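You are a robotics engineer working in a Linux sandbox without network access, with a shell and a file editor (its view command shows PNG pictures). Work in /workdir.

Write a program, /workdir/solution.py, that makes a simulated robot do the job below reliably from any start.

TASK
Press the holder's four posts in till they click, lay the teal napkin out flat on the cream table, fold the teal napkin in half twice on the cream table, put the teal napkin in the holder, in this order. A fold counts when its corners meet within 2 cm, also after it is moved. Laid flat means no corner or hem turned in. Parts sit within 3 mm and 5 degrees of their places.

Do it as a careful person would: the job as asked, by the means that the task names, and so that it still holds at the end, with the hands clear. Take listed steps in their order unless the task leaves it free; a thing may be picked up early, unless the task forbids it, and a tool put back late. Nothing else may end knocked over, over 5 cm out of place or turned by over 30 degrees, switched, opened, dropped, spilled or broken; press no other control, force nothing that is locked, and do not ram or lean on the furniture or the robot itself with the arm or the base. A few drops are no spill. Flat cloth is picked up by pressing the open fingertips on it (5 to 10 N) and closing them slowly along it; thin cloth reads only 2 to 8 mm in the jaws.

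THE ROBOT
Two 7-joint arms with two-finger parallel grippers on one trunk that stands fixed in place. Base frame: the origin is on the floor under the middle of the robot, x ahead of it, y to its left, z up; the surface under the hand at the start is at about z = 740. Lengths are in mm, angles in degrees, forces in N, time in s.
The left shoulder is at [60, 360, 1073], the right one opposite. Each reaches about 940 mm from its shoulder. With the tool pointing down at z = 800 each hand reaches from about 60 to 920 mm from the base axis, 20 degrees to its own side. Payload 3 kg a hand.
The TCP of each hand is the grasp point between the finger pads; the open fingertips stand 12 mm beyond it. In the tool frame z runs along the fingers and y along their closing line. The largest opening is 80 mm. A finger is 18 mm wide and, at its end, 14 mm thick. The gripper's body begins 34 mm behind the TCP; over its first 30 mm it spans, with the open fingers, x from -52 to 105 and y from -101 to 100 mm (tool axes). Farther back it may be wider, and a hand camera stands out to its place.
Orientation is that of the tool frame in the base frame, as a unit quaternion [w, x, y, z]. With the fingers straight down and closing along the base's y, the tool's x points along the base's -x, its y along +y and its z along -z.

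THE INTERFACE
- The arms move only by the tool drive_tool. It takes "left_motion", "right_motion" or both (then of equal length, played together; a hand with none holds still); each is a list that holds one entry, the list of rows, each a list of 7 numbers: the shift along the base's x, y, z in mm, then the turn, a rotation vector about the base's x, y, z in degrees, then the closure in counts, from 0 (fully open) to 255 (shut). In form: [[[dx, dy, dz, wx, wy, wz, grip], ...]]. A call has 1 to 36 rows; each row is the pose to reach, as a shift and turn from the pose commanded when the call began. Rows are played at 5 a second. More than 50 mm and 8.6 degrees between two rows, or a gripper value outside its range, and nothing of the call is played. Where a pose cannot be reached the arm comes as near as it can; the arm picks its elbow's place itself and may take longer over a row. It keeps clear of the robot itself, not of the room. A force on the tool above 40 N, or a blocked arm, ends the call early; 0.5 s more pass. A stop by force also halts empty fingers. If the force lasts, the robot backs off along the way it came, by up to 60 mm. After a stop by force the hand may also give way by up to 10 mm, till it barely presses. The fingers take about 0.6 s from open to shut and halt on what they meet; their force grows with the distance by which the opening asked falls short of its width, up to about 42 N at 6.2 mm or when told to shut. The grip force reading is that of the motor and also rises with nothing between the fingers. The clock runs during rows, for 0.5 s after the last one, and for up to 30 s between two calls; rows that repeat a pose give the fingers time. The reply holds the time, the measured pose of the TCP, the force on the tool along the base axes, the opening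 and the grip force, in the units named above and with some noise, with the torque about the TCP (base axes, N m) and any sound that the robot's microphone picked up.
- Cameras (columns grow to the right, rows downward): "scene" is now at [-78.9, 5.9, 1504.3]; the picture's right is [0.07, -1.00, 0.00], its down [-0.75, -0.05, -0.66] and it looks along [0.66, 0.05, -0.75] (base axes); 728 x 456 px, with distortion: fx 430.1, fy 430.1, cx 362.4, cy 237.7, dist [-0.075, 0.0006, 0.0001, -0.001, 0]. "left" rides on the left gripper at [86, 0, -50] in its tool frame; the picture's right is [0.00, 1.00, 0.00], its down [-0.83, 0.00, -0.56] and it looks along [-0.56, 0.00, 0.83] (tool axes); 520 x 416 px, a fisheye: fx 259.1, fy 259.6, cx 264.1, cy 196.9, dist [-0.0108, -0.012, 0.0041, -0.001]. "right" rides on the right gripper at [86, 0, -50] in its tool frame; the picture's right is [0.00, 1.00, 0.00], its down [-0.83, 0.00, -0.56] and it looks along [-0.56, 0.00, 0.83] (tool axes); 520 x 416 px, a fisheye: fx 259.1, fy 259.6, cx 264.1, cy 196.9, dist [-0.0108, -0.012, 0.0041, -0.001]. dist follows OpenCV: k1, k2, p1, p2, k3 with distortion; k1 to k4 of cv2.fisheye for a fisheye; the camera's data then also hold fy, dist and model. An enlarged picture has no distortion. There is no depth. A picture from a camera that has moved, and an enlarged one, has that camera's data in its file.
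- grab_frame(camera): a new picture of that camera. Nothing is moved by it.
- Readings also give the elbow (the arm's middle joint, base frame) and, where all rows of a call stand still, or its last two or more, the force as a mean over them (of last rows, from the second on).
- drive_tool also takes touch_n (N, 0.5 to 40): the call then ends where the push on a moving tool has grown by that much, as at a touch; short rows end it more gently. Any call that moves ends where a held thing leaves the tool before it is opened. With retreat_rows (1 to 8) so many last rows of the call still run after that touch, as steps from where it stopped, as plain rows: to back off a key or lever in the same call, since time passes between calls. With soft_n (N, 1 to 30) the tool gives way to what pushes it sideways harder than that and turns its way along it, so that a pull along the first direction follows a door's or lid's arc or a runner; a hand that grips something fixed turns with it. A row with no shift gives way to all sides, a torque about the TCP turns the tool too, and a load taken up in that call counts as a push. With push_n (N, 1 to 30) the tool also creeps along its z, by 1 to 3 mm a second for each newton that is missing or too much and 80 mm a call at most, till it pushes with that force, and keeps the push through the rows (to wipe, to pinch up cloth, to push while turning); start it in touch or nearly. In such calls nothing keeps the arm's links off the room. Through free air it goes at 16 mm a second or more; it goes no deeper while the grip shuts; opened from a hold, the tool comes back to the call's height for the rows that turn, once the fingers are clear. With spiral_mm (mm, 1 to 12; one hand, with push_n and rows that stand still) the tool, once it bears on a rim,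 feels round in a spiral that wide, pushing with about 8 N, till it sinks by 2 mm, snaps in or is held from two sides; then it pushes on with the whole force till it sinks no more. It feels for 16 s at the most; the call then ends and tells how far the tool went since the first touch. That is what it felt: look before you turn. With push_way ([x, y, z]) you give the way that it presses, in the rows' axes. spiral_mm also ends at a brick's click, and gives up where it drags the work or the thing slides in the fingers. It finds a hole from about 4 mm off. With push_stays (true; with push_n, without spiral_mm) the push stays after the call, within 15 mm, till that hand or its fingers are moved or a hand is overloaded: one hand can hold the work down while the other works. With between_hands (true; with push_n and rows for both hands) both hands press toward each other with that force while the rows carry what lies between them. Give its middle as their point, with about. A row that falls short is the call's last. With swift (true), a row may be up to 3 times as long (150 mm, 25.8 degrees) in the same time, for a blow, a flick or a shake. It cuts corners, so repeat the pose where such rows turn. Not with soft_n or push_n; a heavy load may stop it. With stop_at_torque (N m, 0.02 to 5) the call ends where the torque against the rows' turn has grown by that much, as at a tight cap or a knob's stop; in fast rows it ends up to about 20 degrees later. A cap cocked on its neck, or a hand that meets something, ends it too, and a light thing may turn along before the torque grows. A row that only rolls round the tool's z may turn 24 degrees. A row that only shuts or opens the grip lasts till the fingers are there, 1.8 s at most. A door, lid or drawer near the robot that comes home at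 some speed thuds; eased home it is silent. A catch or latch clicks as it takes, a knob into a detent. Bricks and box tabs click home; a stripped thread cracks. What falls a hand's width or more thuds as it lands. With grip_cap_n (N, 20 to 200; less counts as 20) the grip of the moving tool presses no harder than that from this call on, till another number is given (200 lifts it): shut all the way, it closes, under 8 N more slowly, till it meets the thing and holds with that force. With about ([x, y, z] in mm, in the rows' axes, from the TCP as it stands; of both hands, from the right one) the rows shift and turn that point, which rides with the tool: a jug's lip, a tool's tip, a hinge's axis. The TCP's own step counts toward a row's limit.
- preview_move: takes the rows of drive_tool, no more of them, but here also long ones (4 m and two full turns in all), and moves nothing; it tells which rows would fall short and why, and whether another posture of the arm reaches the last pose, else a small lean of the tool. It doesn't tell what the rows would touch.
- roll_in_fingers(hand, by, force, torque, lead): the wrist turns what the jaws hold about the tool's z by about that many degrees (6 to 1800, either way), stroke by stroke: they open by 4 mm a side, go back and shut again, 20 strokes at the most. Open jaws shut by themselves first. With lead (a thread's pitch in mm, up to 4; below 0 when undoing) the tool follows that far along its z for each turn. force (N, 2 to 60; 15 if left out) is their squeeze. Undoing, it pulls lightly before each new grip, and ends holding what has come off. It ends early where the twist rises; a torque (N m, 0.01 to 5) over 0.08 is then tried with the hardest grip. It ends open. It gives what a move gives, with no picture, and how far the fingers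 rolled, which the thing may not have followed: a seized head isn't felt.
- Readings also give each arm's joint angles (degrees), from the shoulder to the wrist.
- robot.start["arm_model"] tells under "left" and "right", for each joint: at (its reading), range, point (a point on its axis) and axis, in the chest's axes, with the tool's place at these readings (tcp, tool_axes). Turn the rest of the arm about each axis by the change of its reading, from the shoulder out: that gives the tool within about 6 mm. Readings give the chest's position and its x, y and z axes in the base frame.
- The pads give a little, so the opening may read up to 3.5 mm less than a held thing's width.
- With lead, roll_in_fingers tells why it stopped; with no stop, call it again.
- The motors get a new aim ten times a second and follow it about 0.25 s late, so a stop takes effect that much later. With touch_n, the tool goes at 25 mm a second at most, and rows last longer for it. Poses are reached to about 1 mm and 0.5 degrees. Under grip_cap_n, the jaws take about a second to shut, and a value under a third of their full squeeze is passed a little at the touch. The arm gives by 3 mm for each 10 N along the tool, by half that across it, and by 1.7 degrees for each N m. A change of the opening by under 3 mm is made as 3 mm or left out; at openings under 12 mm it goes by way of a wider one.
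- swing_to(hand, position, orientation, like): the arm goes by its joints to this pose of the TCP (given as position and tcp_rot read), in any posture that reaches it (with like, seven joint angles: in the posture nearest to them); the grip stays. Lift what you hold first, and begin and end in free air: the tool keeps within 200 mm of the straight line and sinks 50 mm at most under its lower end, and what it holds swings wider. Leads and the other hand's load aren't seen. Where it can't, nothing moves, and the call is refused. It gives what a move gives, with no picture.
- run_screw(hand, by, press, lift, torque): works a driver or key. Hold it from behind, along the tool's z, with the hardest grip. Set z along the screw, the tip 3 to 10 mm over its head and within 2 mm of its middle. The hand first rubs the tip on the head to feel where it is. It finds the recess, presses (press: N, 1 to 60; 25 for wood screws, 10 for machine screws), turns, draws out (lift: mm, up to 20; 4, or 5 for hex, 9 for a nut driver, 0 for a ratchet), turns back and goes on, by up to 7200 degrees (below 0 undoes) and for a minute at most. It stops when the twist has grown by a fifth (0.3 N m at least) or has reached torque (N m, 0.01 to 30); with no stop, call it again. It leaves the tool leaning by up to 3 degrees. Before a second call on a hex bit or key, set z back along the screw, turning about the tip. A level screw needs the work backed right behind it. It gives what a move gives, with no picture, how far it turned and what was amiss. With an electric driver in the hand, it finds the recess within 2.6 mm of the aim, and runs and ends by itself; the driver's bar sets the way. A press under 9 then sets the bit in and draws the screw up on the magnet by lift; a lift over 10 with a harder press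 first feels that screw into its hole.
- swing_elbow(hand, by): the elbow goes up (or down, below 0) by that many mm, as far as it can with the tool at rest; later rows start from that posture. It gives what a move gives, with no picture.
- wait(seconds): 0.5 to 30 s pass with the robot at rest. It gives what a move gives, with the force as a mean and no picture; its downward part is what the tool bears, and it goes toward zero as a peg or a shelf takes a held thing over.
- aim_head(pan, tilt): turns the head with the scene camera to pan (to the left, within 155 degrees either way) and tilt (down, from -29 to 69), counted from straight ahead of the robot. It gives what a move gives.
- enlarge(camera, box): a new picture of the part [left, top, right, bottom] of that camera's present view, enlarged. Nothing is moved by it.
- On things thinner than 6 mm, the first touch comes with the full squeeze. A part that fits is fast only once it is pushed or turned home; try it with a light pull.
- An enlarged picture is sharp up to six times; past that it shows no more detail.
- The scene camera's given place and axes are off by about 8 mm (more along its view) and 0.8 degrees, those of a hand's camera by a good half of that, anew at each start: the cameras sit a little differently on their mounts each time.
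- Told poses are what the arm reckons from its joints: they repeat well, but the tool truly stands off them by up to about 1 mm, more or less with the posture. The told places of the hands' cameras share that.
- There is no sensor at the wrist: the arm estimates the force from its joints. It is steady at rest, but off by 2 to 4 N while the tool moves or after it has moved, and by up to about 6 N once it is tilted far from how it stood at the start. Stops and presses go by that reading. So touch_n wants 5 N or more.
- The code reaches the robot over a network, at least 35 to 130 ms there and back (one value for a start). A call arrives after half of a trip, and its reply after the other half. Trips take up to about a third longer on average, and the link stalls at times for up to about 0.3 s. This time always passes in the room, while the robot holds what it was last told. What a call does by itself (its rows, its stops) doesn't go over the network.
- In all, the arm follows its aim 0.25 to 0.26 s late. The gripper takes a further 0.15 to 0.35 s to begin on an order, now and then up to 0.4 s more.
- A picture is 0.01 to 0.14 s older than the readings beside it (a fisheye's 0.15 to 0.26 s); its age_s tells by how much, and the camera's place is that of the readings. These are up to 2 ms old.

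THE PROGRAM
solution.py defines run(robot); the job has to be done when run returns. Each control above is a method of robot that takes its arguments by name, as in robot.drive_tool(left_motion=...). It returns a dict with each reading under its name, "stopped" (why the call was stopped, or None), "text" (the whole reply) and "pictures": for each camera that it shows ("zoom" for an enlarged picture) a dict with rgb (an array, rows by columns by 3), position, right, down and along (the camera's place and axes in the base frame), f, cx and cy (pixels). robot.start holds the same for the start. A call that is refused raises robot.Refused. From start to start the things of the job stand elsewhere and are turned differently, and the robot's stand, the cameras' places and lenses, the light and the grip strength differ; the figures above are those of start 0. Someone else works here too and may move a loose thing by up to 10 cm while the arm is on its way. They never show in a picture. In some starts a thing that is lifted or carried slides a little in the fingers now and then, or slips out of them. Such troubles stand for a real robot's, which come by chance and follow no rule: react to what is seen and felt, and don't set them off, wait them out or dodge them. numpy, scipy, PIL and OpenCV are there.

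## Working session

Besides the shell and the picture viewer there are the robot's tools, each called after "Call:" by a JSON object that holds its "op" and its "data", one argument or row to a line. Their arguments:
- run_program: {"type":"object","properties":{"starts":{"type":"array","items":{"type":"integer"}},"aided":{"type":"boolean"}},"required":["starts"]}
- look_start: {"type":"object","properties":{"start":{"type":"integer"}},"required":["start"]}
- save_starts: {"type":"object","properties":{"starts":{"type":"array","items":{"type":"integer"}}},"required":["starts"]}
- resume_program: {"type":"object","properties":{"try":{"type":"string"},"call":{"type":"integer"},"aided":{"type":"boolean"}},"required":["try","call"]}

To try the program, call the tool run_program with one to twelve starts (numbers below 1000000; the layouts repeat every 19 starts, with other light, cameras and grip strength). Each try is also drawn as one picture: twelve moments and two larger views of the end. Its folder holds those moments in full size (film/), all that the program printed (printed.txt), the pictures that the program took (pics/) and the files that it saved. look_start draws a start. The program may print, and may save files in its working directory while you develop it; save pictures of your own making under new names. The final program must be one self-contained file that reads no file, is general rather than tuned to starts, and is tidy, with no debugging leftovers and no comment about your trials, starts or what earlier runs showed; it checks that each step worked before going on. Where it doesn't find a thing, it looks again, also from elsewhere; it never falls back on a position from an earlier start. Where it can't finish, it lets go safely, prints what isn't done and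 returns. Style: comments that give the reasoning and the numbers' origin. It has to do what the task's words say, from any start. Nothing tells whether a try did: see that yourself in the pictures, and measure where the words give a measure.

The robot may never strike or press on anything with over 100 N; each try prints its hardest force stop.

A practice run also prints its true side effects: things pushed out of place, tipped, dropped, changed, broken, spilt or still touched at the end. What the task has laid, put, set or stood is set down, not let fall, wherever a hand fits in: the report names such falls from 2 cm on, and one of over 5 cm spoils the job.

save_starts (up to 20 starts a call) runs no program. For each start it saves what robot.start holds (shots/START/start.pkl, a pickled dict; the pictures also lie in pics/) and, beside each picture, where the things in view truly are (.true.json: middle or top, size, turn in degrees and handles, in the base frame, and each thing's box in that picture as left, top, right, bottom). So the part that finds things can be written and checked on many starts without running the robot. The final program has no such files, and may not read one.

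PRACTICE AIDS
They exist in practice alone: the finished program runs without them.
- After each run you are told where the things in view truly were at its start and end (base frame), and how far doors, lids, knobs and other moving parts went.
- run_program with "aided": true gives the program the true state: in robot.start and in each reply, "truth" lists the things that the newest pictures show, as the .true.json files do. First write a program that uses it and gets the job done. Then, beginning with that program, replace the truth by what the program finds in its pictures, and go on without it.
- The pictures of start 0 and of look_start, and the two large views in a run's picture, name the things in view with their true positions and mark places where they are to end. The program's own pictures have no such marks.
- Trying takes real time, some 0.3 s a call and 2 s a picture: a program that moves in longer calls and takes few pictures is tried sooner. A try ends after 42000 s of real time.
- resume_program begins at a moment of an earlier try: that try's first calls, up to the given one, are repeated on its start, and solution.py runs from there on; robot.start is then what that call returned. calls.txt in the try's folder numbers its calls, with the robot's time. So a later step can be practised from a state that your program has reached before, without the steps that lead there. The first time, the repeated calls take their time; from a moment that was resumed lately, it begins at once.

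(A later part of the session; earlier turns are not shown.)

```bash
cd /workdir; cp -r src bak/c25; cd src; PYTHONPATH=/tmp python3 - <<'E'
from ed import F
f=F('g_napkin.py')
f.rep('''SLANT = -55.0 ''','''SKEW = 1.0              # turns that margin 3 mm narrower at the end which will lie underneath, where no camera sees it
SLANT = -55.0 ''')
f.rep('''MEET = 19.0             # the task allows 20 mm between a fold's corners
''','''MEET = 19.0             # the task allows 20 mm between a fold's corners
MEET_AT_LAST = 17.0     # the last check keeps its own error of 3 mm in hand
''')
f.rep('''        pinches = crease_pinches(rim, ahead)
''','''        pinches = crease_pinches(rim, heading(outline.box[2] + SKEW / 2))   # square to the first crease
''')
f.rep('''TOUCH_Z + z, wrap(angle_of(ahead), 180)) for s, z in marks]''','''TOUCH_Z + z, wrap(angle_of(ahead), 180) + SKEW) for s, z in marks]''')
f.rep('''def meets(self, camera, place, out):
        """Whether that camera sees the layers' corners meet near a place."""''','''def meets(self, camera, place, out, within=MEET):
        """Whether that camera sees the layers' corners meet near a place."""''')
f.rep('''place, out, level) < MEET
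''','''place, out, level) < within
''')
f.rep('''def corners_meet(self, place, out):''','''def corners_meet(self, place, out, within=MEET):''')
f.rep('''return self.meets(hand or "scene", place, out)''','''return self.meets(hand or "scene", place, out, within)''')
f.rep('''self.corners_meet(*outline.corner(wrap(self.room.holder[2], 90) + 135)))''','''self.corners_meet(*outline.corner(wrap(self.room.holder[2], 90) + 135), MEET_AT_LAST))''')
f.save()
E
cd ..; diff bak/c25/g_napkin.py src/g_napkin.py; python3 src/build.py z0.py cap=1900; python3 /tmp/mock.py /tmp/m1.py 2>&1 | tail -6; python3 src/build.py z0.py final; wc solution.py
cat > /tmp/tidy.py <<'E'
import ast,re,builtins,collections,symtable
src=open('/workdir/solution.py').read(); T=ast.parse(src)
loads=collections.Counter(n.id for n in ast.walk(T) if isinstance(n,ast.Name) and isinstance(n.ctx,ast.Load))
attrs=collections.Counter(n.attr for n in ast.walk(T) if isinstance(n,ast.Attribute) and isinstance(n.ctx,ast.Load))
top=set()
for n in T.body:
    if isinstance(n,(ast.FunctionDef,ast.ClassDef)): top.add(n.name)
    elif isinstance(n,ast.Assign): top|={x.id for t in n.targets for x in ast.walk(t) if isinstance(x,ast.Name)}
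    elif isinstance(n,(ast.Import,ast.ImportFrom)): top|={(a.asname or a.name).split('.')[0] for a in n.names}
print('unused top',[t for t in top if not loads[t]])
for c in T.body:
    if isinstance(c,ast.ClassDef):
        print(c.name,'unused methods',[f.name for f in c.body if isinstance(f,ast.FunctionDef) and not attrs[f.name] and not f.name.startswith('__')],'attrs',{n.attr for n in ast.walk(c) if isinstance(n,ast.Attribute) and isinstance(n.ctx,ast.Store) and not attrs[n.attr]})
def walk(t):
    for s in t.get_symbols():
        if s.is_global() and s.is_referenced() and s.get_name() not in top and not hasattr(builtins,s.get_name()): print('UNDEFINED',t.get_name(),s.get_name())
    for c in t.get_children(): walk(c)
walk(symtable.symtable(src,'s','exec'))
for f in ast.walk(T):
    if isinstance(f,ast.FunctionDef):
        L={n.id for n in ast.walk(f) if isinstance(n,ast.Name) and isinstance(n.ctx,ast.Load)}
        S={n.id for n in ast.walk(f) if isinstance(n,ast.Name) and isinstance(n.ctx,ast.Store)}|{a.arg for a in f.args.args}
        u=S-L-{'_','self'}
        if u: print('unused local',f.name,u)
stored={n.attr for n in ast.walk(T) if isinstance(n,ast.Attribute) and isinstance(n.ctx,ast.Store)}|{f.name for f in ast.walk(T) if isinstance(f,ast.FunctionDef)}
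print('self attrs never set',{n.attr for n in ast.walk(T) if isinstance(n,ast.Attribute) and isinstance(n.value,ast.Name) and n.value.id in('self','room','rig','hands','outline') and n.attr not in stored})
for i,l in enumerate(src.split('\n'),1):
    if re.search(r'DEV|truth|pickle|open\(|print\(|\blog\(|trial|start \d|earlier',l) or len(l)>135: print(i,len(l),l[:150])
E
python3 /tmp/tidy.py; sed -n 1,30p solution.py; cat src/h_main.py
```

```text
4a5
> SKEW = 1.0              # turns that margin 3 mm narrower at the end which will lie underneath, where no camera sees it
9a11
> MEET_AT_LAST = 17.0     # the last check keeps its own error of 3 mm in hand
362c364
<         pinches = crease_pinches(rim, ahead)
---
>         pinches = crease_pinches(rim, heading(outline.box[2] + SKEW / 2))   # square to the first crease
388c390
<         return [hold.poses(hem + s * ahead, TOUCH_Z + z, wrap(angle_of(ahead), 180)) for s, z in marks]
---
>         return [hold.poses(hem + s * ahead, TOUCH_Z + z, wrap(angle_of(ahead), 180) + SKEW) for s, z in marks]
464c466
<     def meets(self, camera, place, out):
---
>     def meets(self, camera, place, out, within=MEET):
470c472
<         return corner_spread(view, self.room.cream[camera], place, out, level) < MEET
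---
>         return corner_spread(view, self.room.cream[camera], place, out, level) < within
472c474
<     def corners_meet(self, place, out):
---
>     def corners_meet(self, place, out, within=MEET):
478c480
<         return self.meets(hand or "scene", place, out)
---
>         return self.meets(hand or "scene", place, out, within)
525c527
<                 and self.corners_meet(*outline.corner(wrap(self.room.holder[2], 90) + 135)))
---
>                 and self.corners_meet(*outline.corner(wrap(self.room.holder[2], 90) + 135), MEET_AT_LAST))
2865 lines
halved True
False
loaded True
None
None
2681 lines
  2681  18610 147532 solution.py
unused top ['run']
Trouble unused methods [] attrs set()
Pose unused methods [] attrs set()
View unused methods [] attrs set()
Chart unused methods [] attrs set()
Rig unused methods [] attrs set()
Room unused methods [] attrs set()
Posts unused methods [] attrs set()
Tip unused methods [] attrs set()
Outline unused methods [] attrs {'view'}
Pinch unused methods [] attrs set()
Hold unused methods [] attrs set()
Hands unused methods [] attrs set()
Napkin unused methods [] attrs set()
UNDEFINED top camera
UNDEFINED top share
UNDEFINED top x
UNDEFINED top y
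UNDEFINED top z
self attrs never set set()
397 84     logs = np.log(cv2.GaussianBlur(view.rgb.astype(np.float32), (0, 0), blur) + 4.0)
517 86     light = np.log(view.sample(chart.grid(HOLDER_Z)).astype(np.float32).mean(2) + 6.0)
1672 109     light = view.sample(grid, cv2.GaussianBlur(np.log(view.rgb.astype(np.float32).mean(2) + 4), (0, 0), 0.5))
2034 138         self.rig.follow({h: [pose.moved(at(-SIDE[h] * by * line, 0)).at_height(TOUCH_Z + z) for by, z in ((0, 23), (12, 15), (inward, 4))]
2064 136             options = ([tilted(at(placed((0, SIDE[hand] * GLIDE_GAP / 2), stop), TABLE_Z + dip(tilt)), stop[2], tilt) for stop in stops]
2575 136         return (abs(outline.length - (NAPKIN - LINE / 2)) < 25 and abs(outline.width - (NAPKIN - LINE) / 2) < 15 and outline.fill > 0.87
2670 49         print(f"Not done: {undone} ({trouble}).")
"""Presses four posts into the napkin holder, lays the napkin flat, folds it twice and puts it in the holder.

The head's camera finds the things, and a hand's camera looks again before each grip. The holder is slid aside
to make room for the napkin, and back at the end. A post counts as home when its click is heard, and a fold as
made when its corners are seen to meet; a napkin that fails a check is laid out and folded anew.
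"""

import itertools
import math

import cv2
import numpy as np
from scipy import ndimage, optimize, spatial, stats
from scipy.spatial.transform import Rotation

# Lengths are in mm, angles in degrees, forces in N; places are in the base frame.

# ---- The robot, from its description ----
HANDS = ("left", "right")
OTHER = {"left": "right", "right": "left"}
SIDE = {"left": 1.0, "right": -1.0}
SHOULDER = {"left": np.array([60.0, 360.0, 1073.0]), "right": np.array([60.0, -360.0, 1073.0])}
DOWN = np.diag([-1.0, 1.0, -1.0])   # fingers down, hand camera toward the robot
UP = np.array([0.0, 0.0, 1.0])
FULL_OPEN = 80.0
EMPTY_JAWS = 0.9                    # shut on nothing, they read about 0.7
TIP = 12.0                          # the fingertips stand this far beyond the TCP
FINGER = (18.0, 14.0)               # a fingertip's width and thickness
WRIST_BACK, WRIST_OFF = 207.0, 88.0  # the wrist's middle from the TCP (arm model)
UPPER_ARM, FOREARM = 327.0, 393.0   # (arm model)
# ---- The job ----

def press_posts(room):
    if not (room.survey() or room.survey()):
        raise Trouble("the holder's holes could not be made out")
    Posts(room).run()
    log("posts done", room.rig.now["time_s"])  # DEV


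def stow_napkin(room):
    Napkin(room).run()


def tidy_up(room):
    """Slides the holder back to where it stood, and takes the hands clear."""
    if room.home is not None and not (room.slide_holder(room.home) or room.holder_at(room.home, 40.0, 25.0)):
        raise Trouble("it would not slide there")
    room.park()


def attempt(room, step, undone):
    """True if the step gets done; else it tells what is left undone, and the hands let go."""
    try:
        step(room)
        return True
    except (Trouble, room.rig.robot.Refused) as trouble:
        print(f"Not done: {undone} ({trouble}).")
        log("TROUBLE", trouble)  # DEV
        room.let_go()
        return False


def run(robot):
    room = Room(robot)
    if attempt(room, press_posts, "pressing all four posts in, and the napkin's steps"):
        attempt(room, stow_napkin, "folding the napkin and putting it in the holder")
    attempt(room, tidy_up, "putting the holder back in its place")
    gaps(room.rig, "end", heading(0)); log(" end", room.holder, room.home, room.rig.now["time_s"])  # DEV
```

```bash
cd /workdir; grep -n "outline\.cream\|self\.cream\|outline\.view\|self\.view" src/e_shape.py src/f_cloth.py src/g_napkin.py src/d_posts.py; cd src; PYTHONPATH=/tmp python3 - <<'E'
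from ed import F
F('e_shape.py').rep('self.view, self.cream, self.level = view, cream, level','self.level = level').save()
F('f_cloth.py').rep('''        self.rig.follow({h: [pose.moved(at(-SIDE[h] * by * line, 0)).at_height(TOUCH_Z + z) for by, z in ((0, 23), (12, 15), (inward, 4))]
''','''        landing = ((0, 23), (12, 15), (inward, 4))
        self.rig.follow({h: [pose.moved(at(-SIDE[h] * by * line, 0)).at_height(TOUCH_Z + z) for by, z in landing]
''').rep('''            options = ([tilted(at(placed((0, SIDE[hand] * GLIDE_GAP / 2), stop), TABLE_Z + dip(tilt)), stop[2], tilt) for stop in stops]
                       for tilt in''','''            options = ([tilted(at(placed((0, SIDE[hand] * GLIDE_GAP / 2), stop), TABLE_Z + dip(tilt)), stop[2], tilt)
                        for stop in stops] for tilt in''').save()
F('g_napkin.py').rep('''< 15 and outline.fill > 0.87
                and all(self.corners_meet''','''< 15
                and outline.fill > 0.87 and all(self.corners_meet''').save()
E
cd ..; python3 src/build.py z0.py cap=1900; python3 /tmp/mock.py /tmp/m1.py 2>&1 | tail -6; python3 src/build.py z0.py final; python3 /tmp/tidy.py | grep -v "\[\] attrs set()"; python3 -c "import solution"; md5sum solution.py; cp solution.py bak/final_B.py
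```

```text
src/e_shape.py:28:        self.view, self.cream, self.level = view, cream, level
src/d_posts.py:249:        for camera, view in self.views_of_table():
2866 lines
halved True
False
loaded True
None
None
2682 lines
unused top ['run']
UNDEFINED top camera
UNDEFINED top share
UNDEFINED top x
UNDEFINED top y
UNDEFINED top z
self attrs never set set()
397 84     logs = np.log(cv2.GaussianBlur(view.rgb.astype(np.float32), (0, 0), blur) + 4.0)
517 86     light = np.log(view.sample(chart.grid(HOLDER_Z)).astype(np.float32).mean(2) + 6.0)
1672 109     light = view.sample(grid, cv2.GaussianBlur(np.log(view.rgb.astype(np.float32).mean(2) + 4), (0, 0), 0.5))
2671 49         print(f"Not done: {undone} ({trouble}).")
d63e7e49f6e1ca83f03de9ef7c8c3de0  solution.py
```

Call:
{"op": "run_program", "data": {
  "starts": [2000,2001,2002,2003,2004,2005,2006,2007,2008,2009,2010,2011]
}}

```text
start 2000: the program ran to its end; ended at 920 s after 542 calls; force stops 0; side effects: none; picture: runs/164_start2000/film.png
truly, at the start (base frame, mm): napkin holder middle [602.0, -278.0, 749.0], turned 7.0 degrees; beech post middle [330.0, 329.0, 778.0], turned -54.0 degrees; beech post middle [370.0, 358.0, 778.0], turned -54.0 degrees; beech post middle [411.0, 387.0, 778.0], turned -54.0 degrees; beech post middle [452.0, 416.0, 778.0], turned -54.0 degrees; teal napkin middle [506.0, 132.0, 764.0], its own corners [[424.0, 162.0, 741.0], [468.0, 17.0, 742.0], [467.0, 158.0, 798.0], [530.0, 254.0, 741.0]], 18% lying open; cream table top [620.0, 20.0, 740.0], turned -90.0 degrees; holder top [602.0, -278.0, 758.0], turned 7.0 degrees; drilled block middle [391.0, 373.0, 749.0], turned -54.0 degrees
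truly, at the end (base frame, mm): napkin holder middle [604.0, -271.0, 749.0], turned 10.0 degrees; beech post middle [484.0, -292.0, 779.0], turned -158.0 degrees; beech post middle [724.0, -250.0, 779.0], turned -138.0 degrees; beech post middle [625.0, -391.0, 779.0], turned -151.0 degrees; beech post middle [583.0, -151.0, 779.0], turned -156.0 degrees; teal napkin middle [608.0, -274.0, 761.0], its own corners [[507.0, -198.0, 760.0], [503.0, -200.0, 760.0], [504.0, -200.0, 759.0], [506.0, -212.0, 759.0]], 26% lying open; cream table top [620.0, 20.0, 740.0], turned -90.0 degrees; holder top [604.0, -271.0, 758.0], turned 10.0 degrees; drink can ring pull middle [553.0, -623.0, 1024.0], turned to -0.0 degrees (shut 0.0, open 100.0); drink can middle [548.0, -620.0, 968.0], turned -120.0 degrees
truly, parts that move: drink can ring pull turns from 0 (shut) to 100 (open) degrees: -0 at the start, -0 to -0 on the way, -0 at the end

start 2001: the program ran to its end; ended at 2744 s after 1636 calls; force stops 2, the hardest at 48 N; side effects: none; picture: runs/164_start2001/film.png
truly, at the start (base frame, mm): napkin holder middle [557.0, -118.0, 749.0], turned -16.0 degrees; beech post middle [491.0, 439.0, 778.0], turned -82.0 degrees; beech post middle [540.0, 446.0, 778.0], turned -82.0 degrees; beech post middle [590.0, 453.0, 778.0], turned -82.0 degrees; beech post middle [639.0, 460.0, 778.0], turned -82.0 degrees; teal napkin middle [541.0, 256.0, 763.0], its own corners [[476.0, 239.0, 741.0], [591.0, 160.0, 742.0], [516.0, 258.0, 796.0], [446.0, 345.0, 741.0]], 18% lying open; cream table top [670.0, 70.0, 740.0], turned -90.0 degrees; holder top [557.0, -118.0, 758.0], turned -16.0 degrees; drilled block middle [565.0, 449.0, 749.0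], turned -82.0 degrees
truly, at the end (base frame, mm): napkin holder middle [552.0, -121.0, 749.0], turned -13.0 degrees; beech post middle [671.0, -148.0, 779.0], turned -124.0 degrees; beech post middle [434.0, -93.0, 779.0], turned -136.0 degrees; beech post middle [580.0, -2.0, 779.0], turned -110.0 degrees; beech post middle [525.0, -240.0, 779.0], turned -132.0 degrees; teal napkin middle [554.0, -113.0, 761.0], its own corners [[503.0, -6.0, 773.0], [495.0, -2.0, 768.0], [497.0, 4.0, 761.0], [493.0, -9.0, 759.0]], 26% lying open; cream table top [670.0, 70.0, 740.0], turned -90.0 degrees; holder top [552.0, -121.0, 758.0], turned -13.0 degrees; drink can ring pull middle [603.0, -573.0, 1024.0], turned to -0.0 degrees (shut 0.0, open 100.0); drink can middle [598.0, -570.0, 968.0], turned -120.0 degrees
truly, parts that move: drink can ring pull turns from 0 (shut) to 100 (open) degrees: -0 at the start, -0 to -0 on the way, -0 at the end

start 2002: the program ran to its end; ended at 981 s after 597 calls; force stops 4, the hardest at 53 N; side effects: none; picture: runs/164_start2002/film.png
truly, at the start (base frame, mm): napkin holder middle [490.0, -12.0, 749.0], turned 87.0 degrees; beech post middle [468.0, 519.0, 778.0], turned -102.0 degrees; beech post middle [517.0, 509.0, 778.0], turned -102.0 degrees; beech post middle [566.0, 498.0, 778.0], turned -102.0 degrees; beech post middle [614.0, 488.0, 778.0], turned -102.0 degrees; teal napkin middle [484.0, 291.0, 764.0], its own corners [[411.0, 277.0, 741.0], [541.0, 198.0, 746.0], [450.0, 296.0, 812.0], [418.0, 423.0, 741.0]], 18% lying open; cream table top [570.0, 120.0, 740.0], turned -90.0 degrees; holder top [490.0, -12.0, 758.0], turned 87.0 degrees; drilled block middle [541.0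, 504.0, 749.0], turned -102.0 degrees
truly, at the end (base frame, mm): napkin holder middle [498.0, -13.0, 749.0], turned 91.0 degrees; beech post middle [376.0, -16.0, 779.0], turned -147.0 degrees; beech post middle [496.0, 109.0, 779.0], turned -127.0 degrees; beech post middle [501.0, -135.0, 779.0], turned -145.0 degrees; beech post middle [620.0, -11.0, 779.0], turned 163.0 degrees; teal napkin middle [498.0, -12.0, 760.0], its own corners [[404.0, 75.0, 759.0], [407.0, 72.0, 759.0], [410.0, 72.0, 766.0], [405.0, 73.0, 760.0]], 26% lying open; cream table top [570.0, 120.0, 740.0], turned -90.0 degrees; holder top [498.0, -13.0, 758.0], turned 91.0 degrees; drink can ring pull middle [503.0, -523.0, 1024.0], turned to -0.0 degrees (shut 0.0, open 100.0); drink can middle [498.0, -520.0, 968.0], turned -120.0 degrees
truly, parts that move: drink can ring pull turns from 0 (shut) to 100 (open) degrees: -0 at the start, -0 to -0 on the way, -0 at the end

start 2003: the program ran to its end; ended at 934 s after 543 calls; force stops 0; side effects: none; picture: runs/164_start2003/film.png
truly, at the start (base frame, mm): napkin holder middle [662.0, -166.0, 749.0], turned -159.0 degrees; beech post middle [471.0, 411.0, 778.0], turned -111.0 degrees; beech post middle [518.0, 393.0, 778.0], turned -111.0 degrees; beech post middle [564.0, 375.0, 778.0], turned -111.0 degrees; beech post middle [611.0, 357.0, 778.0], turned -111.0 degrees; teal napkin middle [540.0, 145.0, 761.0], its own corners [[470.0, 153.0, 741.0], [574.0, 43.0, 742.0], [544.0, 207.0, 798.0], [519.0, 263.0, 742.0]], 16% lying open; cream table top [670.0, 20.0, 740.0], turned -90.0 degrees; holder top [662.0, -166.0, 758.0], turned -159.0 degrees; drilled block middle [541.0, 384.0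, 749.0], turned -111.0 degrees
truly, at the end (base frame, mm): napkin holder middle [665.0, -172.0, 749.0], turned -163.0 degrees; beech post middle [701.0, -288.0, 779.0], turned 141.0 degrees; beech post middle [782.0, -136.0, 779.0], turned -124.0 degrees; beech post middle [629.0, -55.0, 779.0], turned -129.0 degrees; beech post middle [549.0, -208.0, 779.0], turned -143.0 degrees; teal napkin middle [659.0, -168.0, 761.0], its own corners [[551.0, -105.0, 759.0], [555.0, -116.0, 769.0], [547.0, -102.0, 760.0], [548.0, -105.0, 759.0]], 26% lying open; cream table top [670.0, 20.0, 740.0], turned -90.0 degrees; holder top [665.0, -172.0, 758.0], turned -163.0 degrees; drink can ring pull middle [603.0, -623.0, 1024.0], turned to -0.0 degrees (shut 0.0, open 100.0); drink can middle [598.0, -620.0, 968.0], turned -120.0 degrees
truly, parts that move: drink can ring pull turns from 0 (shut) to 100 (open) degrees: -0 at the start, -0 to -0 on the way, -0 at the end

start 2004: the program ran to its end; ended at 344 s after 243 calls; force stops 0; side effects: none; picture: runs/164_start2004/film.png
truly, at the start (base frame, mm): napkin holder middle [627.0, -217.0, 749.0], turned -7.0 degrees; beech post middle [588.0, 363.0, 778.0], turned -69.0 degrees; beech post middle [635.0, 381.0, 778.0], turned -69.0 degrees; beech post middle [681.0, 400.0, 778.0], turned -69.0 degrees; beech post middle [728.0, 418.0, 778.0], turned -69.0 degrees; teal napkin middle [585.0, 126.0, 763.0], its own corners [[520.0, 112.0, 741.0], [644.0, 35.0, 742.0], [511.0, 169.0, 769.0], [507.0, 239.0, 741.0]], 17% lying open; cream table top [670.0, 20.0, 740.0], turned -90.0 degrees; holder top [627.0, -217.0, 758.0], turned -7.0 degrees; drilled block middle [658.0, 390.0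, 749.0], turned -69.0 degrees
truly, at the end (base frame, mm): napkin holder middle [628.0, -218.0, 749.0], turned -7.0 degrees; beech post middle [588.0, 363.0, 778.0], turned -69.0 degrees; beech post middle [634.0, 381.0, 778.0], turned -69.0 degrees; beech post middle [681.0, 399.0, 778.0], turned -69.0 degrees; beech post middle [967.0, 183.0, 747.0], turned -134.0 degrees; teal napkin middle [585.0, 126.0, 763.0], its own corners [[520.0, 112.0, 741.0], [644.0, 35.0, 742.0], [511.0, 169.0, 769.0], [507.0, 239.0, 741.0]], 17% lying open; cream table top [670.0, 20.0, 740.0], turned -90.0 degrees; holder top [628.0, -218.0, 758.0], turned -7.0 degrees; drink can ring pull middle [603.0, -623.0, 1024.0], turned to -0.0 degrees (shut 0.0, open 100.0); drink can middle [598.0, -620.0, 968.0], turned -120.0 degrees
truly, parts that move: drink can ring pull turns from 0 (shut) to 100 (open) degrees: -0 at the start, -0 to -0 on the way, -0 at the end
Not done: pressing all four posts in, and the napkin's steps (a post has rolled to where no hand gets at it).

start 2005: the program ran to its end; ended at 1740 s after 1021 calls; force stops 0; side effects: none; picture: runs/164_start2005/film.png
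truly, at the start (base frame, mm): napkin holder middle [660.0, -147.0, 749.0], turned -4.0 degrees; beech post middle [491.0, 335.0, 778.0], turned -82.0 degrees; beech post middle [541.0, 342.0, 778.0], turned -82.0 degrees; beech post middle [590.0, 350.0, 778.0], turned -82.0 degrees; beech post middle [640.0, 357.0, 778.0], turned -82.0 degrees; teal napkin middle [615.0, 203.0, 764.0], its own corners [[531.0, 192.0, 741.0], [639.0, 83.0, 742.0], [626.0, 292.0, 747.0], [586.0, 328.0, 741.0]], 18% lying open; cream table top [670.0, 20.0, 740.0], turned -90.0 degrees; holder top [660.0, -147.0, 758.0], turned -4.0 degrees; drilled block middle [565.0, 346.0, 749.0], turned -82.0 degrees
truly, at the end (base frame, mm): napkin holder middle [661.0, -136.0, 749.0], turned 0.0 degrees; beech post middle [661.0, -258.0, 779.0], turned 141.0 degrees; beech post middle [783.0, -136.0, 779.0], turned -81.0 degrees; beech post middle [539.0, -136.0, 779.0], turned -131.0 degrees; beech post middle [661.0, -14.0, 779.0], turned -118.0 degrees; teal napkin middle [659.0, -133.0, 761.0], its own corners [[574.0, -39.0, 760.0], [584.0, -46.0, 770.0], [582.0, -39.0, 759.0], [570.0, -40.0, 759.0]], 26% lying open; cream table top [670.0, 20.0, 740.0], turned -90.0 degrees; holder top [661.0, -136.0, 758.0], turned 0.0 degrees; drink can ring pull middle [603.0, -623.0, 1024.0], turned to -0.0 degrees (shut 0.0, open 100.0); drink can middle [598.0, -620.0, 968.0], turned -120.0 degrees
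truly, parts that move: drink can ring pull turns from 0 (shut) to 100 (open) degrees: -0 at the start, -0 to -0 on the way, -0 at the end

start 2006: the program ran to its end; ended at 1989 s after 1177 calls; force stops 0; side effects: none; picture: runs/164_start2006/film.png
truly, at the start (base frame, mm): napkin holder middle [669.0, -214.0, 749.0], turned -94.0 degrees; beech post middle [608.0, 372.0, 778.0], turned -101.0 degrees; beech post middle [657.0, 362.0, 778.0], turned -101.0 degrees; beech post middle [706.0, 352.0, 778.0], turned -101.0 degrees; beech post middle [755.0, 342.0, 778.0], turned -101.0 degrees; teal napkin middle [649.0, 181.0, 763.0], its own corners [[565.0, 176.0, 741.0], [666.0, 65.0, 741.0], [644.0, 150.0, 794.0], [603.0, 307.0, 741.0]], 20% lying open; cream table top [770.0, 20.0, 740.0], turned -90.0 degrees; holder top [669.0, -214.0, 758.0], turned -94.0 degrees; drilled block middle [682.0, 357.0, 749.0], turned -101.0 degrees
truly, at the end (base frame, mm): napkin holder middle [670.0, -214.0, 749.0], turned -94.0 degrees; beech post middle [662.0, -335.0, 779.0], turned 14.0 degrees; beech post middle [792.0, -222.0, 779.0], turned 0.0 degrees; beech post middle [549.0, -205.0, 779.0], turned -134.0 degrees; beech post middle [679.0, -92.0, 779.0], turned -46.0 degrees; teal napkin middle [679.0, -204.0, 761.0], its own corners [[601.0, -108.0, 765.0], [600.0, -108.0, 759.0], [598.0, -105.0, 763.0], [596.0, -111.0, 762.0]], 26% lying open; cream table top [770.0, 20.0, 740.0], turned -90.0 degrees; holder top [670.0, -214.0, 758.0], turned -94.0 degrees
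truly, parts that move: drink can ring pull turns from 0 (shut) to 100 (open) degrees: -0 at the start, -0 to -0 on the way, -0 at the end

start 2007: the program ran to its end; ended at 1576 s after 918 calls; force stops 0; side effects: none; picture: runs/164_start2007/film.png
truly, at the start (base frame, mm): napkin holder middle [530.0, -86.0, 749.0], turned 89.0 degrees; beech post middle [510.0, 451.0, 778.0], turned -116.0 degrees; beech post middle [555.0, 429.0, 778.0], turned -116.0 degrees; beech post middle [600.0, 407.0, 778.0], turned -116.0 degrees; beech post middle [645.0, 386.0, 778.0], turned -116.0 degrees; teal napkin middle [564.0, 234.0, 761.0], its own corners [[481.0, 232.0, 764.0], [567.0, 115.0, 742.0], [587.0, 325.0, 754.0], [542.0, 364.0, 741.0]], 21% lying open; cream table top [620.0, 70.0, 740.0], turned -90.0 degrees; holder top [530.0, -86.0, 758.0], turned 89.0 degrees; drilled block middle [578.0, 418.0, 749.0], turned -116.0 degrees
truly, at the end (base frame, mm): napkin holder middle [538.0, -87.0, 749.0], turned 93.0 degrees; beech post middle [416.0, -93.0, 779.0], turned -137.0 degrees; beech post middle [532.0, 35.0, 779.0], turned -120.0 degrees; beech post middle [544.0, -209.0, 779.0], turned -136.0 degrees; beech post middle [660.0, -81.0, 779.0], turned -123.0 degrees; teal napkin middle [550.0, -74.0, 761.0], its own corners [[459.0, 16.0, 761.0], [462.0, 16.0, 759.0], [471.0, 17.0, 759.0], [470.0, 7.0, 774.0]], 26% lying open; cream table top [620.0, 70.0, 740.0], turned -90.0 degrees; holder top [538.0, -87.0, 758.0], turned 93.0 degrees; drink can ring pull middle [553.0, -573.0, 1024.0], turned to -0.0 degrees (shut 0.0, open 100.0); drink can middle [548.0, -570.0, 968.0], turned -120.0 degrees
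truly, parts that move: drink can ring pull turns from 0 (shut) to 100 (open) degrees: -0 at the start, -0 to -0 on the way, -0 at the end

start 2008: the program ran to its end; ended at 2788 s after 1648 calls; force stops 0; side effects: none; picture: runs/164_start2008/film.png
truly, at the start (base frame, mm): napkin holder middle [694.0, -195.0, 749.0], turned -16.0 degrees; beech post middle [601.0, 320.0, 778.0], turned -79.0 degrees; beech post middle [650.0, 330.0, 779.0], turned -79.0 degrees; beech post middle [699.0, 339.0, 778.0], turned -79.0 degrees; beech post middle [748.0, 349.0, 778.0], turned -79.0 degrees; teal napkin middle [655.0, 217.0, 766.0], its own corners [[589.0, 202.0, 741.0], [706.0, 115.0, 753.0], [639.0, 191.0, 812.0], [574.0, 306.0, 779.0]], 16% lying open; cream table top [770.0, 20.0, 740.0], turned -90.0 degrees; holder top [694.0, -195.0, 758.0], turned -16.0 degrees; drilled block middle [674.0, 335.0, 749.0], turned -79.0 degrees
truly, at the end (base frame, mm): napkin holder middle [690.0, -191.0, 749.0], turned -13.0 degrees; beech post middle [662.0, -310.0, 779.0], turned 117.0 degrees; beech post middle [809.0, -219.0, 779.0], turned 120.0 degrees; beech post middle [718.0, -72.0, 779.0], turned -126.0 degrees; beech post middle [571.0, -163.0, 779.0], turned -133.0 degrees; teal napkin middle [693.0, -183.0, 761.0], its own corners [[640.0, -74.0, 770.0], [631.0, -73.0, 761.0], [636.0, -66.0, 761.0], [633.0, -78.0, 759.0]], 26% lying open; cream table top [770.0, 20.0, 740.0], turned -90.0 degrees; holder top [690.0, -191.0, 758.0], turned -13.0 degrees
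truly, parts that move: drink can ring pull turns from 0 (shut) to 100 (open) degrees: -0 at the start, -0 to -0 on the way, -0 at the end

start 2009: the program ran to its end; ended at 1088 s after 643 calls; force stops 0; side effects: none; picture: runs/164_start2009/film.png
truly, at the start (base frame, mm): napkin holder middle [519.0, -75.0, 749.0], turned 15.0 degrees; beech post middle [467.0, 458.0, 778.0], turned -89.0 degrees; beech post middle [517.0, 460.0, 778.0], turned -89.0 degrees; beech post middle [567.0, 461.0, 778.0], turned -89.0 degrees; beech post middle [617.0, 462.0, 778.0], turned -89.0 degrees; teal napkin middle [459.0, 201.0, 767.0], its own corners [[388.0, 167.0, 745.0], [512.0, 99.0, 741.0], [444.0, 160.0, 820.0], [405.0, 347.0, 741.0]], 17% lying open; cream table top [620.0, 70.0, 740.0], turned -90.0 degrees; holder top [519.0, -75.0, 758.0], turned 15.0 degrees; drilled block middle [542.0, 460.0, 749.0], turned -89.0 degrees
truly, at the end (base frame, mm): napkin holder middle [521.0, -75.0, 749.0], turned 17.0 degrees; beech post middle [485.0, 41.0, 779.0], turned -125.0 degrees; beech post middle [405.0, -111.0, 779.0], turned -142.0 degrees; beech post middle [638.0, -39.0, 779.0], turned -120.0 degrees; beech post middle [557.0, -192.0, 779.0], turned -137.0 degrees; teal napkin middle [521.0, -69.0, 761.0], its own corners [[411.0, -5.0, 759.0], [412.0, -10.0, 760.0], [420.0, -4.0, 764.0], [415.0, -6.0, 759.0]], 26% lying open; cream table top [620.0, 70.0, 740.0], turned -90.0 degrees; holder top [521.0, -75.0, 758.0], turned 17.0 degrees; drink can ring pull middle [553.0, -573.0, 1024.0], turned to -0.0 degrees (shut 0.0, open 100.0); drink can middle [548.0, -570.0, 968.0], turned -120.0 degrees
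truly, parts that move: drink can ring pull turns from 0 (shut) to 100 (open) degrees: -0 at the start, -0 to -0 on the way, -0 at the end

start 2010: the program ran to its end; ended at 926 s after 554 calls; force stops 0; side effects: none; picture: runs/164_start2010/film.png
truly, at the start (base frame, mm): napkin holder middle [468.0, -175.0, 749.0], turned -46.0 degrees; beech post middle [491.0, 335.0, 778.0], turned -92.0 degrees; beech post middle [541.0, 333.0, 778.0], turned -92.0 degrees; beech post middle [591.0, 332.0, 778.0], turned -92.0 degrees; beech post middle [641.0, 330.0, 778.0], turned -92.0 degrees; teal napkin middle [532.0, 186.0, 760.0], its own corners [[474.0, 135.0, 746.0], [595.0, 81.0, 748.0], [514.0, 290.0, 769.0], [414.0, 277.0, 741.0]], 23% lying open; cream table top [570.0, 20.0, 740.0], turned -90.0 degrees; holder top [468.0, -175.0, 758.0], turned -46.0 degrees; drilled block middle [566.0, 332.0, 749.0], turned -92.0 degrees
truly, at the end (base frame, mm): napkin holder middle [469.0, -172.0, 749.0], turned -43.0 degrees; beech post middle [559.0, -255.0, 779.0], turned -137.0 degrees; beech post middle [379.0, -90.0, 779.0], turned -141.0 degrees; beech post middle [552.0, -83.0, 779.0], turned -119.0 degrees; beech post middle [386.0, -262.0, 779.0], turned -147.0 degrees; teal napkin middle [463.0, -168.0, 760.0], its own corners [[340.0, -159.0, 763.0], [336.0, -172.0, 760.0], [332.0, -169.0, 759.0], [342.0, -163.0, 759.0]], 27% lying open; cream table top [570.0, 20.0, 740.0], turned -90.0 degrees; holder top [469.0, -172.0, 758.0], turned -43.0 degrees; drink can ring pull middle [503.0, -623.0, 1024.0], turned to -0.0 degrees (shut 0.0, open 100.0); drink can middle [498.0, -620.0, 968.0], turned -120.0 degrees
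truly, parts that move: drink can ring pull turns from 0 (shut) to 100 (open) degrees: -0 at the start, -0 to -0 on the way, -0 at the end

start 2011: the program ran to its end; ended at 2329 s after 1350 calls; force stops 1, the hardest at 48 N; side effects: none; picture: runs/164_start2011/film.png
truly, at the start (base frame, mm): napkin holder middle [546.0, -122.0, 749.0], turned -94.0 degrees; beech post middle [317.0, 365.0, 778.0], turned -98.0 degrees; beech post middle [367.0, 358.0, 778.0], turned -98.0 degrees; beech post middle [416.0, 352.0, 778.0], turned -98.0 degrees; beech post middle [466.0, 345.0, 778.0], turned -98.0 degrees; teal napkin middle [467.0, 211.0, 762.0], its own corners [[387.0, 223.0, 741.0], [462.0, 109.0, 742.0], [444.0, 224.0, 805.0], [435.0, 329.0, 744.0]], 18% lying open; cream table top [570.0, 20.0, 740.0], turned -90.0 degrees; holder top [546.0, -122.0, 758.0], turned -94.0 degrees; drilled block middle [391.0, 355.0, 749.0], turned -98.0 degrees
truly, at the end (base frame, mm): napkin holder middle [550.0, -119.0, 749.0], turned -92.0 degrees; beech post middle [672.0, -124.0, 779.0], turned 166.0 degrees; beech post middle [428.0, -114.0, 779.0], turned -146.0 degrees; beech post middle [555.0, 3.0, 779.0], turned -126.0 degrees; beech post middle [545.0, -241.0, 779.0], turned -141.0 degrees; teal napkin middle [546.0, -114.0, 761.0], its own corners [[472.0, -22.0, 766.0], [467.0, -25.0, 759.0], [465.0, -10.0, 759.0], [463.0, -18.0, 761.0]], 26% lying open; cream table top [570.0, 20.0, 740.0], turned -90.0 degrees; holder top [550.0, -119.0, 758.0], turned -92.0 degrees; drink can ring pull middle [503.0, -623.0, 1024.0], turned to -0.0 degrees (shut 0.0, open 100.0); drink can middle [498.0, -620.0, 968.0], turned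 -120.0 degrees
truly, parts that move: drink can ring pull turns from 0 (shut) to 100 (open) degrees: -0 at the start, -0 to -0 on the way, -0 at the end
```

```bash
cd /workdir; cat > /tmp/judge.py <<'E'
import numpy as np
from scipy.spatial.distance import pdist
R={2000:[[507,-198,760],[503,-200,760],[504,-200,759],[506,-212,759]],
2001:[[503,-6,773],[495,-2,768],[497,4,761],[493,-9,759]],
2002:[[404,75,759],[407,72,759],[410,72,766],[405,73,760]],
2003:[[551,-105,759],[555,-116,769],[547,-102,760],[548,-105,759]],
2005:[[574,-39,760],[584,-46,770],[582,-39,759],[570,-40,759]],
2006:[[601,-108,765],[600,-108,759],[598,-105,763],[596,-111,762]],
2007:[[459,16,761],[462,16,759],[471,17,759],[470,7,774]],
2008:[[640,-74,770],[631,-73,761],[636,-66,761],[633,-78,759]],
2009:[[411,-5,759],[412,-10,760],[420,-4,764],[415,-6,759]],
2010:[[340,-159,763],[336,-172,760],[332,-169,759],[342,-163,759]],
2011:[[472,-22,766],[467,-25,759],[465,-10,759],[463,-18,761]]}
for k,v in R.items(): print(k,round(pdist(v).max(),1),end='; ')
E
python3 /tmp/judge.py; echo; ls runs/164_start2004 runs/164_start2004/pics | head -80 | tr '\n' ' '; echo; cut -c1-170 runs/164_start2004/calls.txt | sed -n '1,3p;30,75p'; grep -c "" runs/164_start*/printed.txt
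```

```text
2000 14.1; 2001 17.5; 2002 9.7; 2003 18.5; 2005 18.8; 2006 6.6; 2007 19.3; 2008 13.6; 2009 10.8; 2010 13.9; 2011 15.6; 
runs/164_start2004: calls.txt film film.png pics printed.txt solution.py  runs/164_start2004/pics: 000_left.json 000_left.png 000_right.json 000_right.png 000_scene.json 000_scene.png 004_scene.json 004_scene.png 005_zoom.json 005_zoom.png 008_left.json 008_left.png 010_left.json 010_left.png 013_left.json 013_left.png 017_right.json 017_right.png 019_right.json 019_right.png 022_right.json 022_right.png 024_scene.json 024_scene.png 025_scene.json 025_scene.png 027_left.json 027_left.png 030_left.json 030_left.png 038_left.json 038_left.png 041_left.json 041_left.png 043_left.json 043_left.png 093_scene.json 093_scene.png 104_left.json 104_left.png 123_left.json 123_left.png 126_scene.json 126_scene.png 128_scene.json 128_scene.png 129_scene.json 129_scene.png 130_scene.json 130_scene.png 131_zoom.json 131_zoom.png 132_scene.json 132_scene.png 134_left.json 134_left.png 138_scene.json 138_scene.png 169_right.json 169_right.png 171_right.json 171_right.png 174_right.json 174_right.png 216_scene.json 216_scene.png 231_left.json 231_left.png 249_left.json 249_left.png 251_left.json 
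1 1.7 s swing_to
2 3.3 s swing_to
3 4.5 s aim_head
30 49.1 s drive_tool
31 50.2 s drive_tool
32 50.3 s grab_frame
33 55.3 s drive_tool
34 55.4 s grab_frame
35 56.5 s drive_tool
36 56.6 s grab_frame
37 57.6 s drive_tool
38 58.9 s drive_tool
39 60.1 s drive_tool
40 61.1 s drive_tool
41 62.5 s drive_tool
42 63.2 s drive_tool
43 64.0 s drive_tool
44 65.1 s drive_tool
45 66.2 s drive_tool
46 67.6 s drive_tool
47 68.8 s drive_tool
48 69.8 s drive_tool
49 70.8 s drive_tool
50 71.8 s drive_tool
51 73.1 s drive_tool
52 74.3 s drive_tool
53 75.3 s drive_tool
54 76.3 s drive_tool
55 77.3 s drive_tool
56 78.6 s drive_tool
57 79.8 s drive_tool
58 80.8 s drive_tool
59 81.8 s drive_tool
60 82.8 s drive_tool
61 84.1 s drive_tool
62 85.3 s drive_tool
63 86.3 s drive_tool
64 87.3 s drive_tool
65 88.2 s drive_tool
66 89.6 s drive_tool
67 91.0 s drive_tool
68 92.0 s drive_tool
69 93.0 s drive_tool
70 94.3 s drive_tool
71 95.7 s drive_tool
72 96.7 s drive_tool
73 97.7 s drive_tool
74 98.7 s drive_tool
75 100.0 s drive_tool
runs/164_start2000/printed.txt:0
runs/164_start2001/printed.txt:0
runs/164_start2002/printed.txt:0
runs/164_start2003/printed.txt:0
runs/164_start2004/printed.txt:1
runs/164_start2005/printed.txt:0
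runs/164_start2006/printed.txt:0
runs/164_start2007/printed.txt:0
runs/164_start2008/printed.txt:0
runs/164_start2009/printed.txt:0
runs/164_start2010/printed.txt:0
runs/164_start2011/printed.txt:0
```

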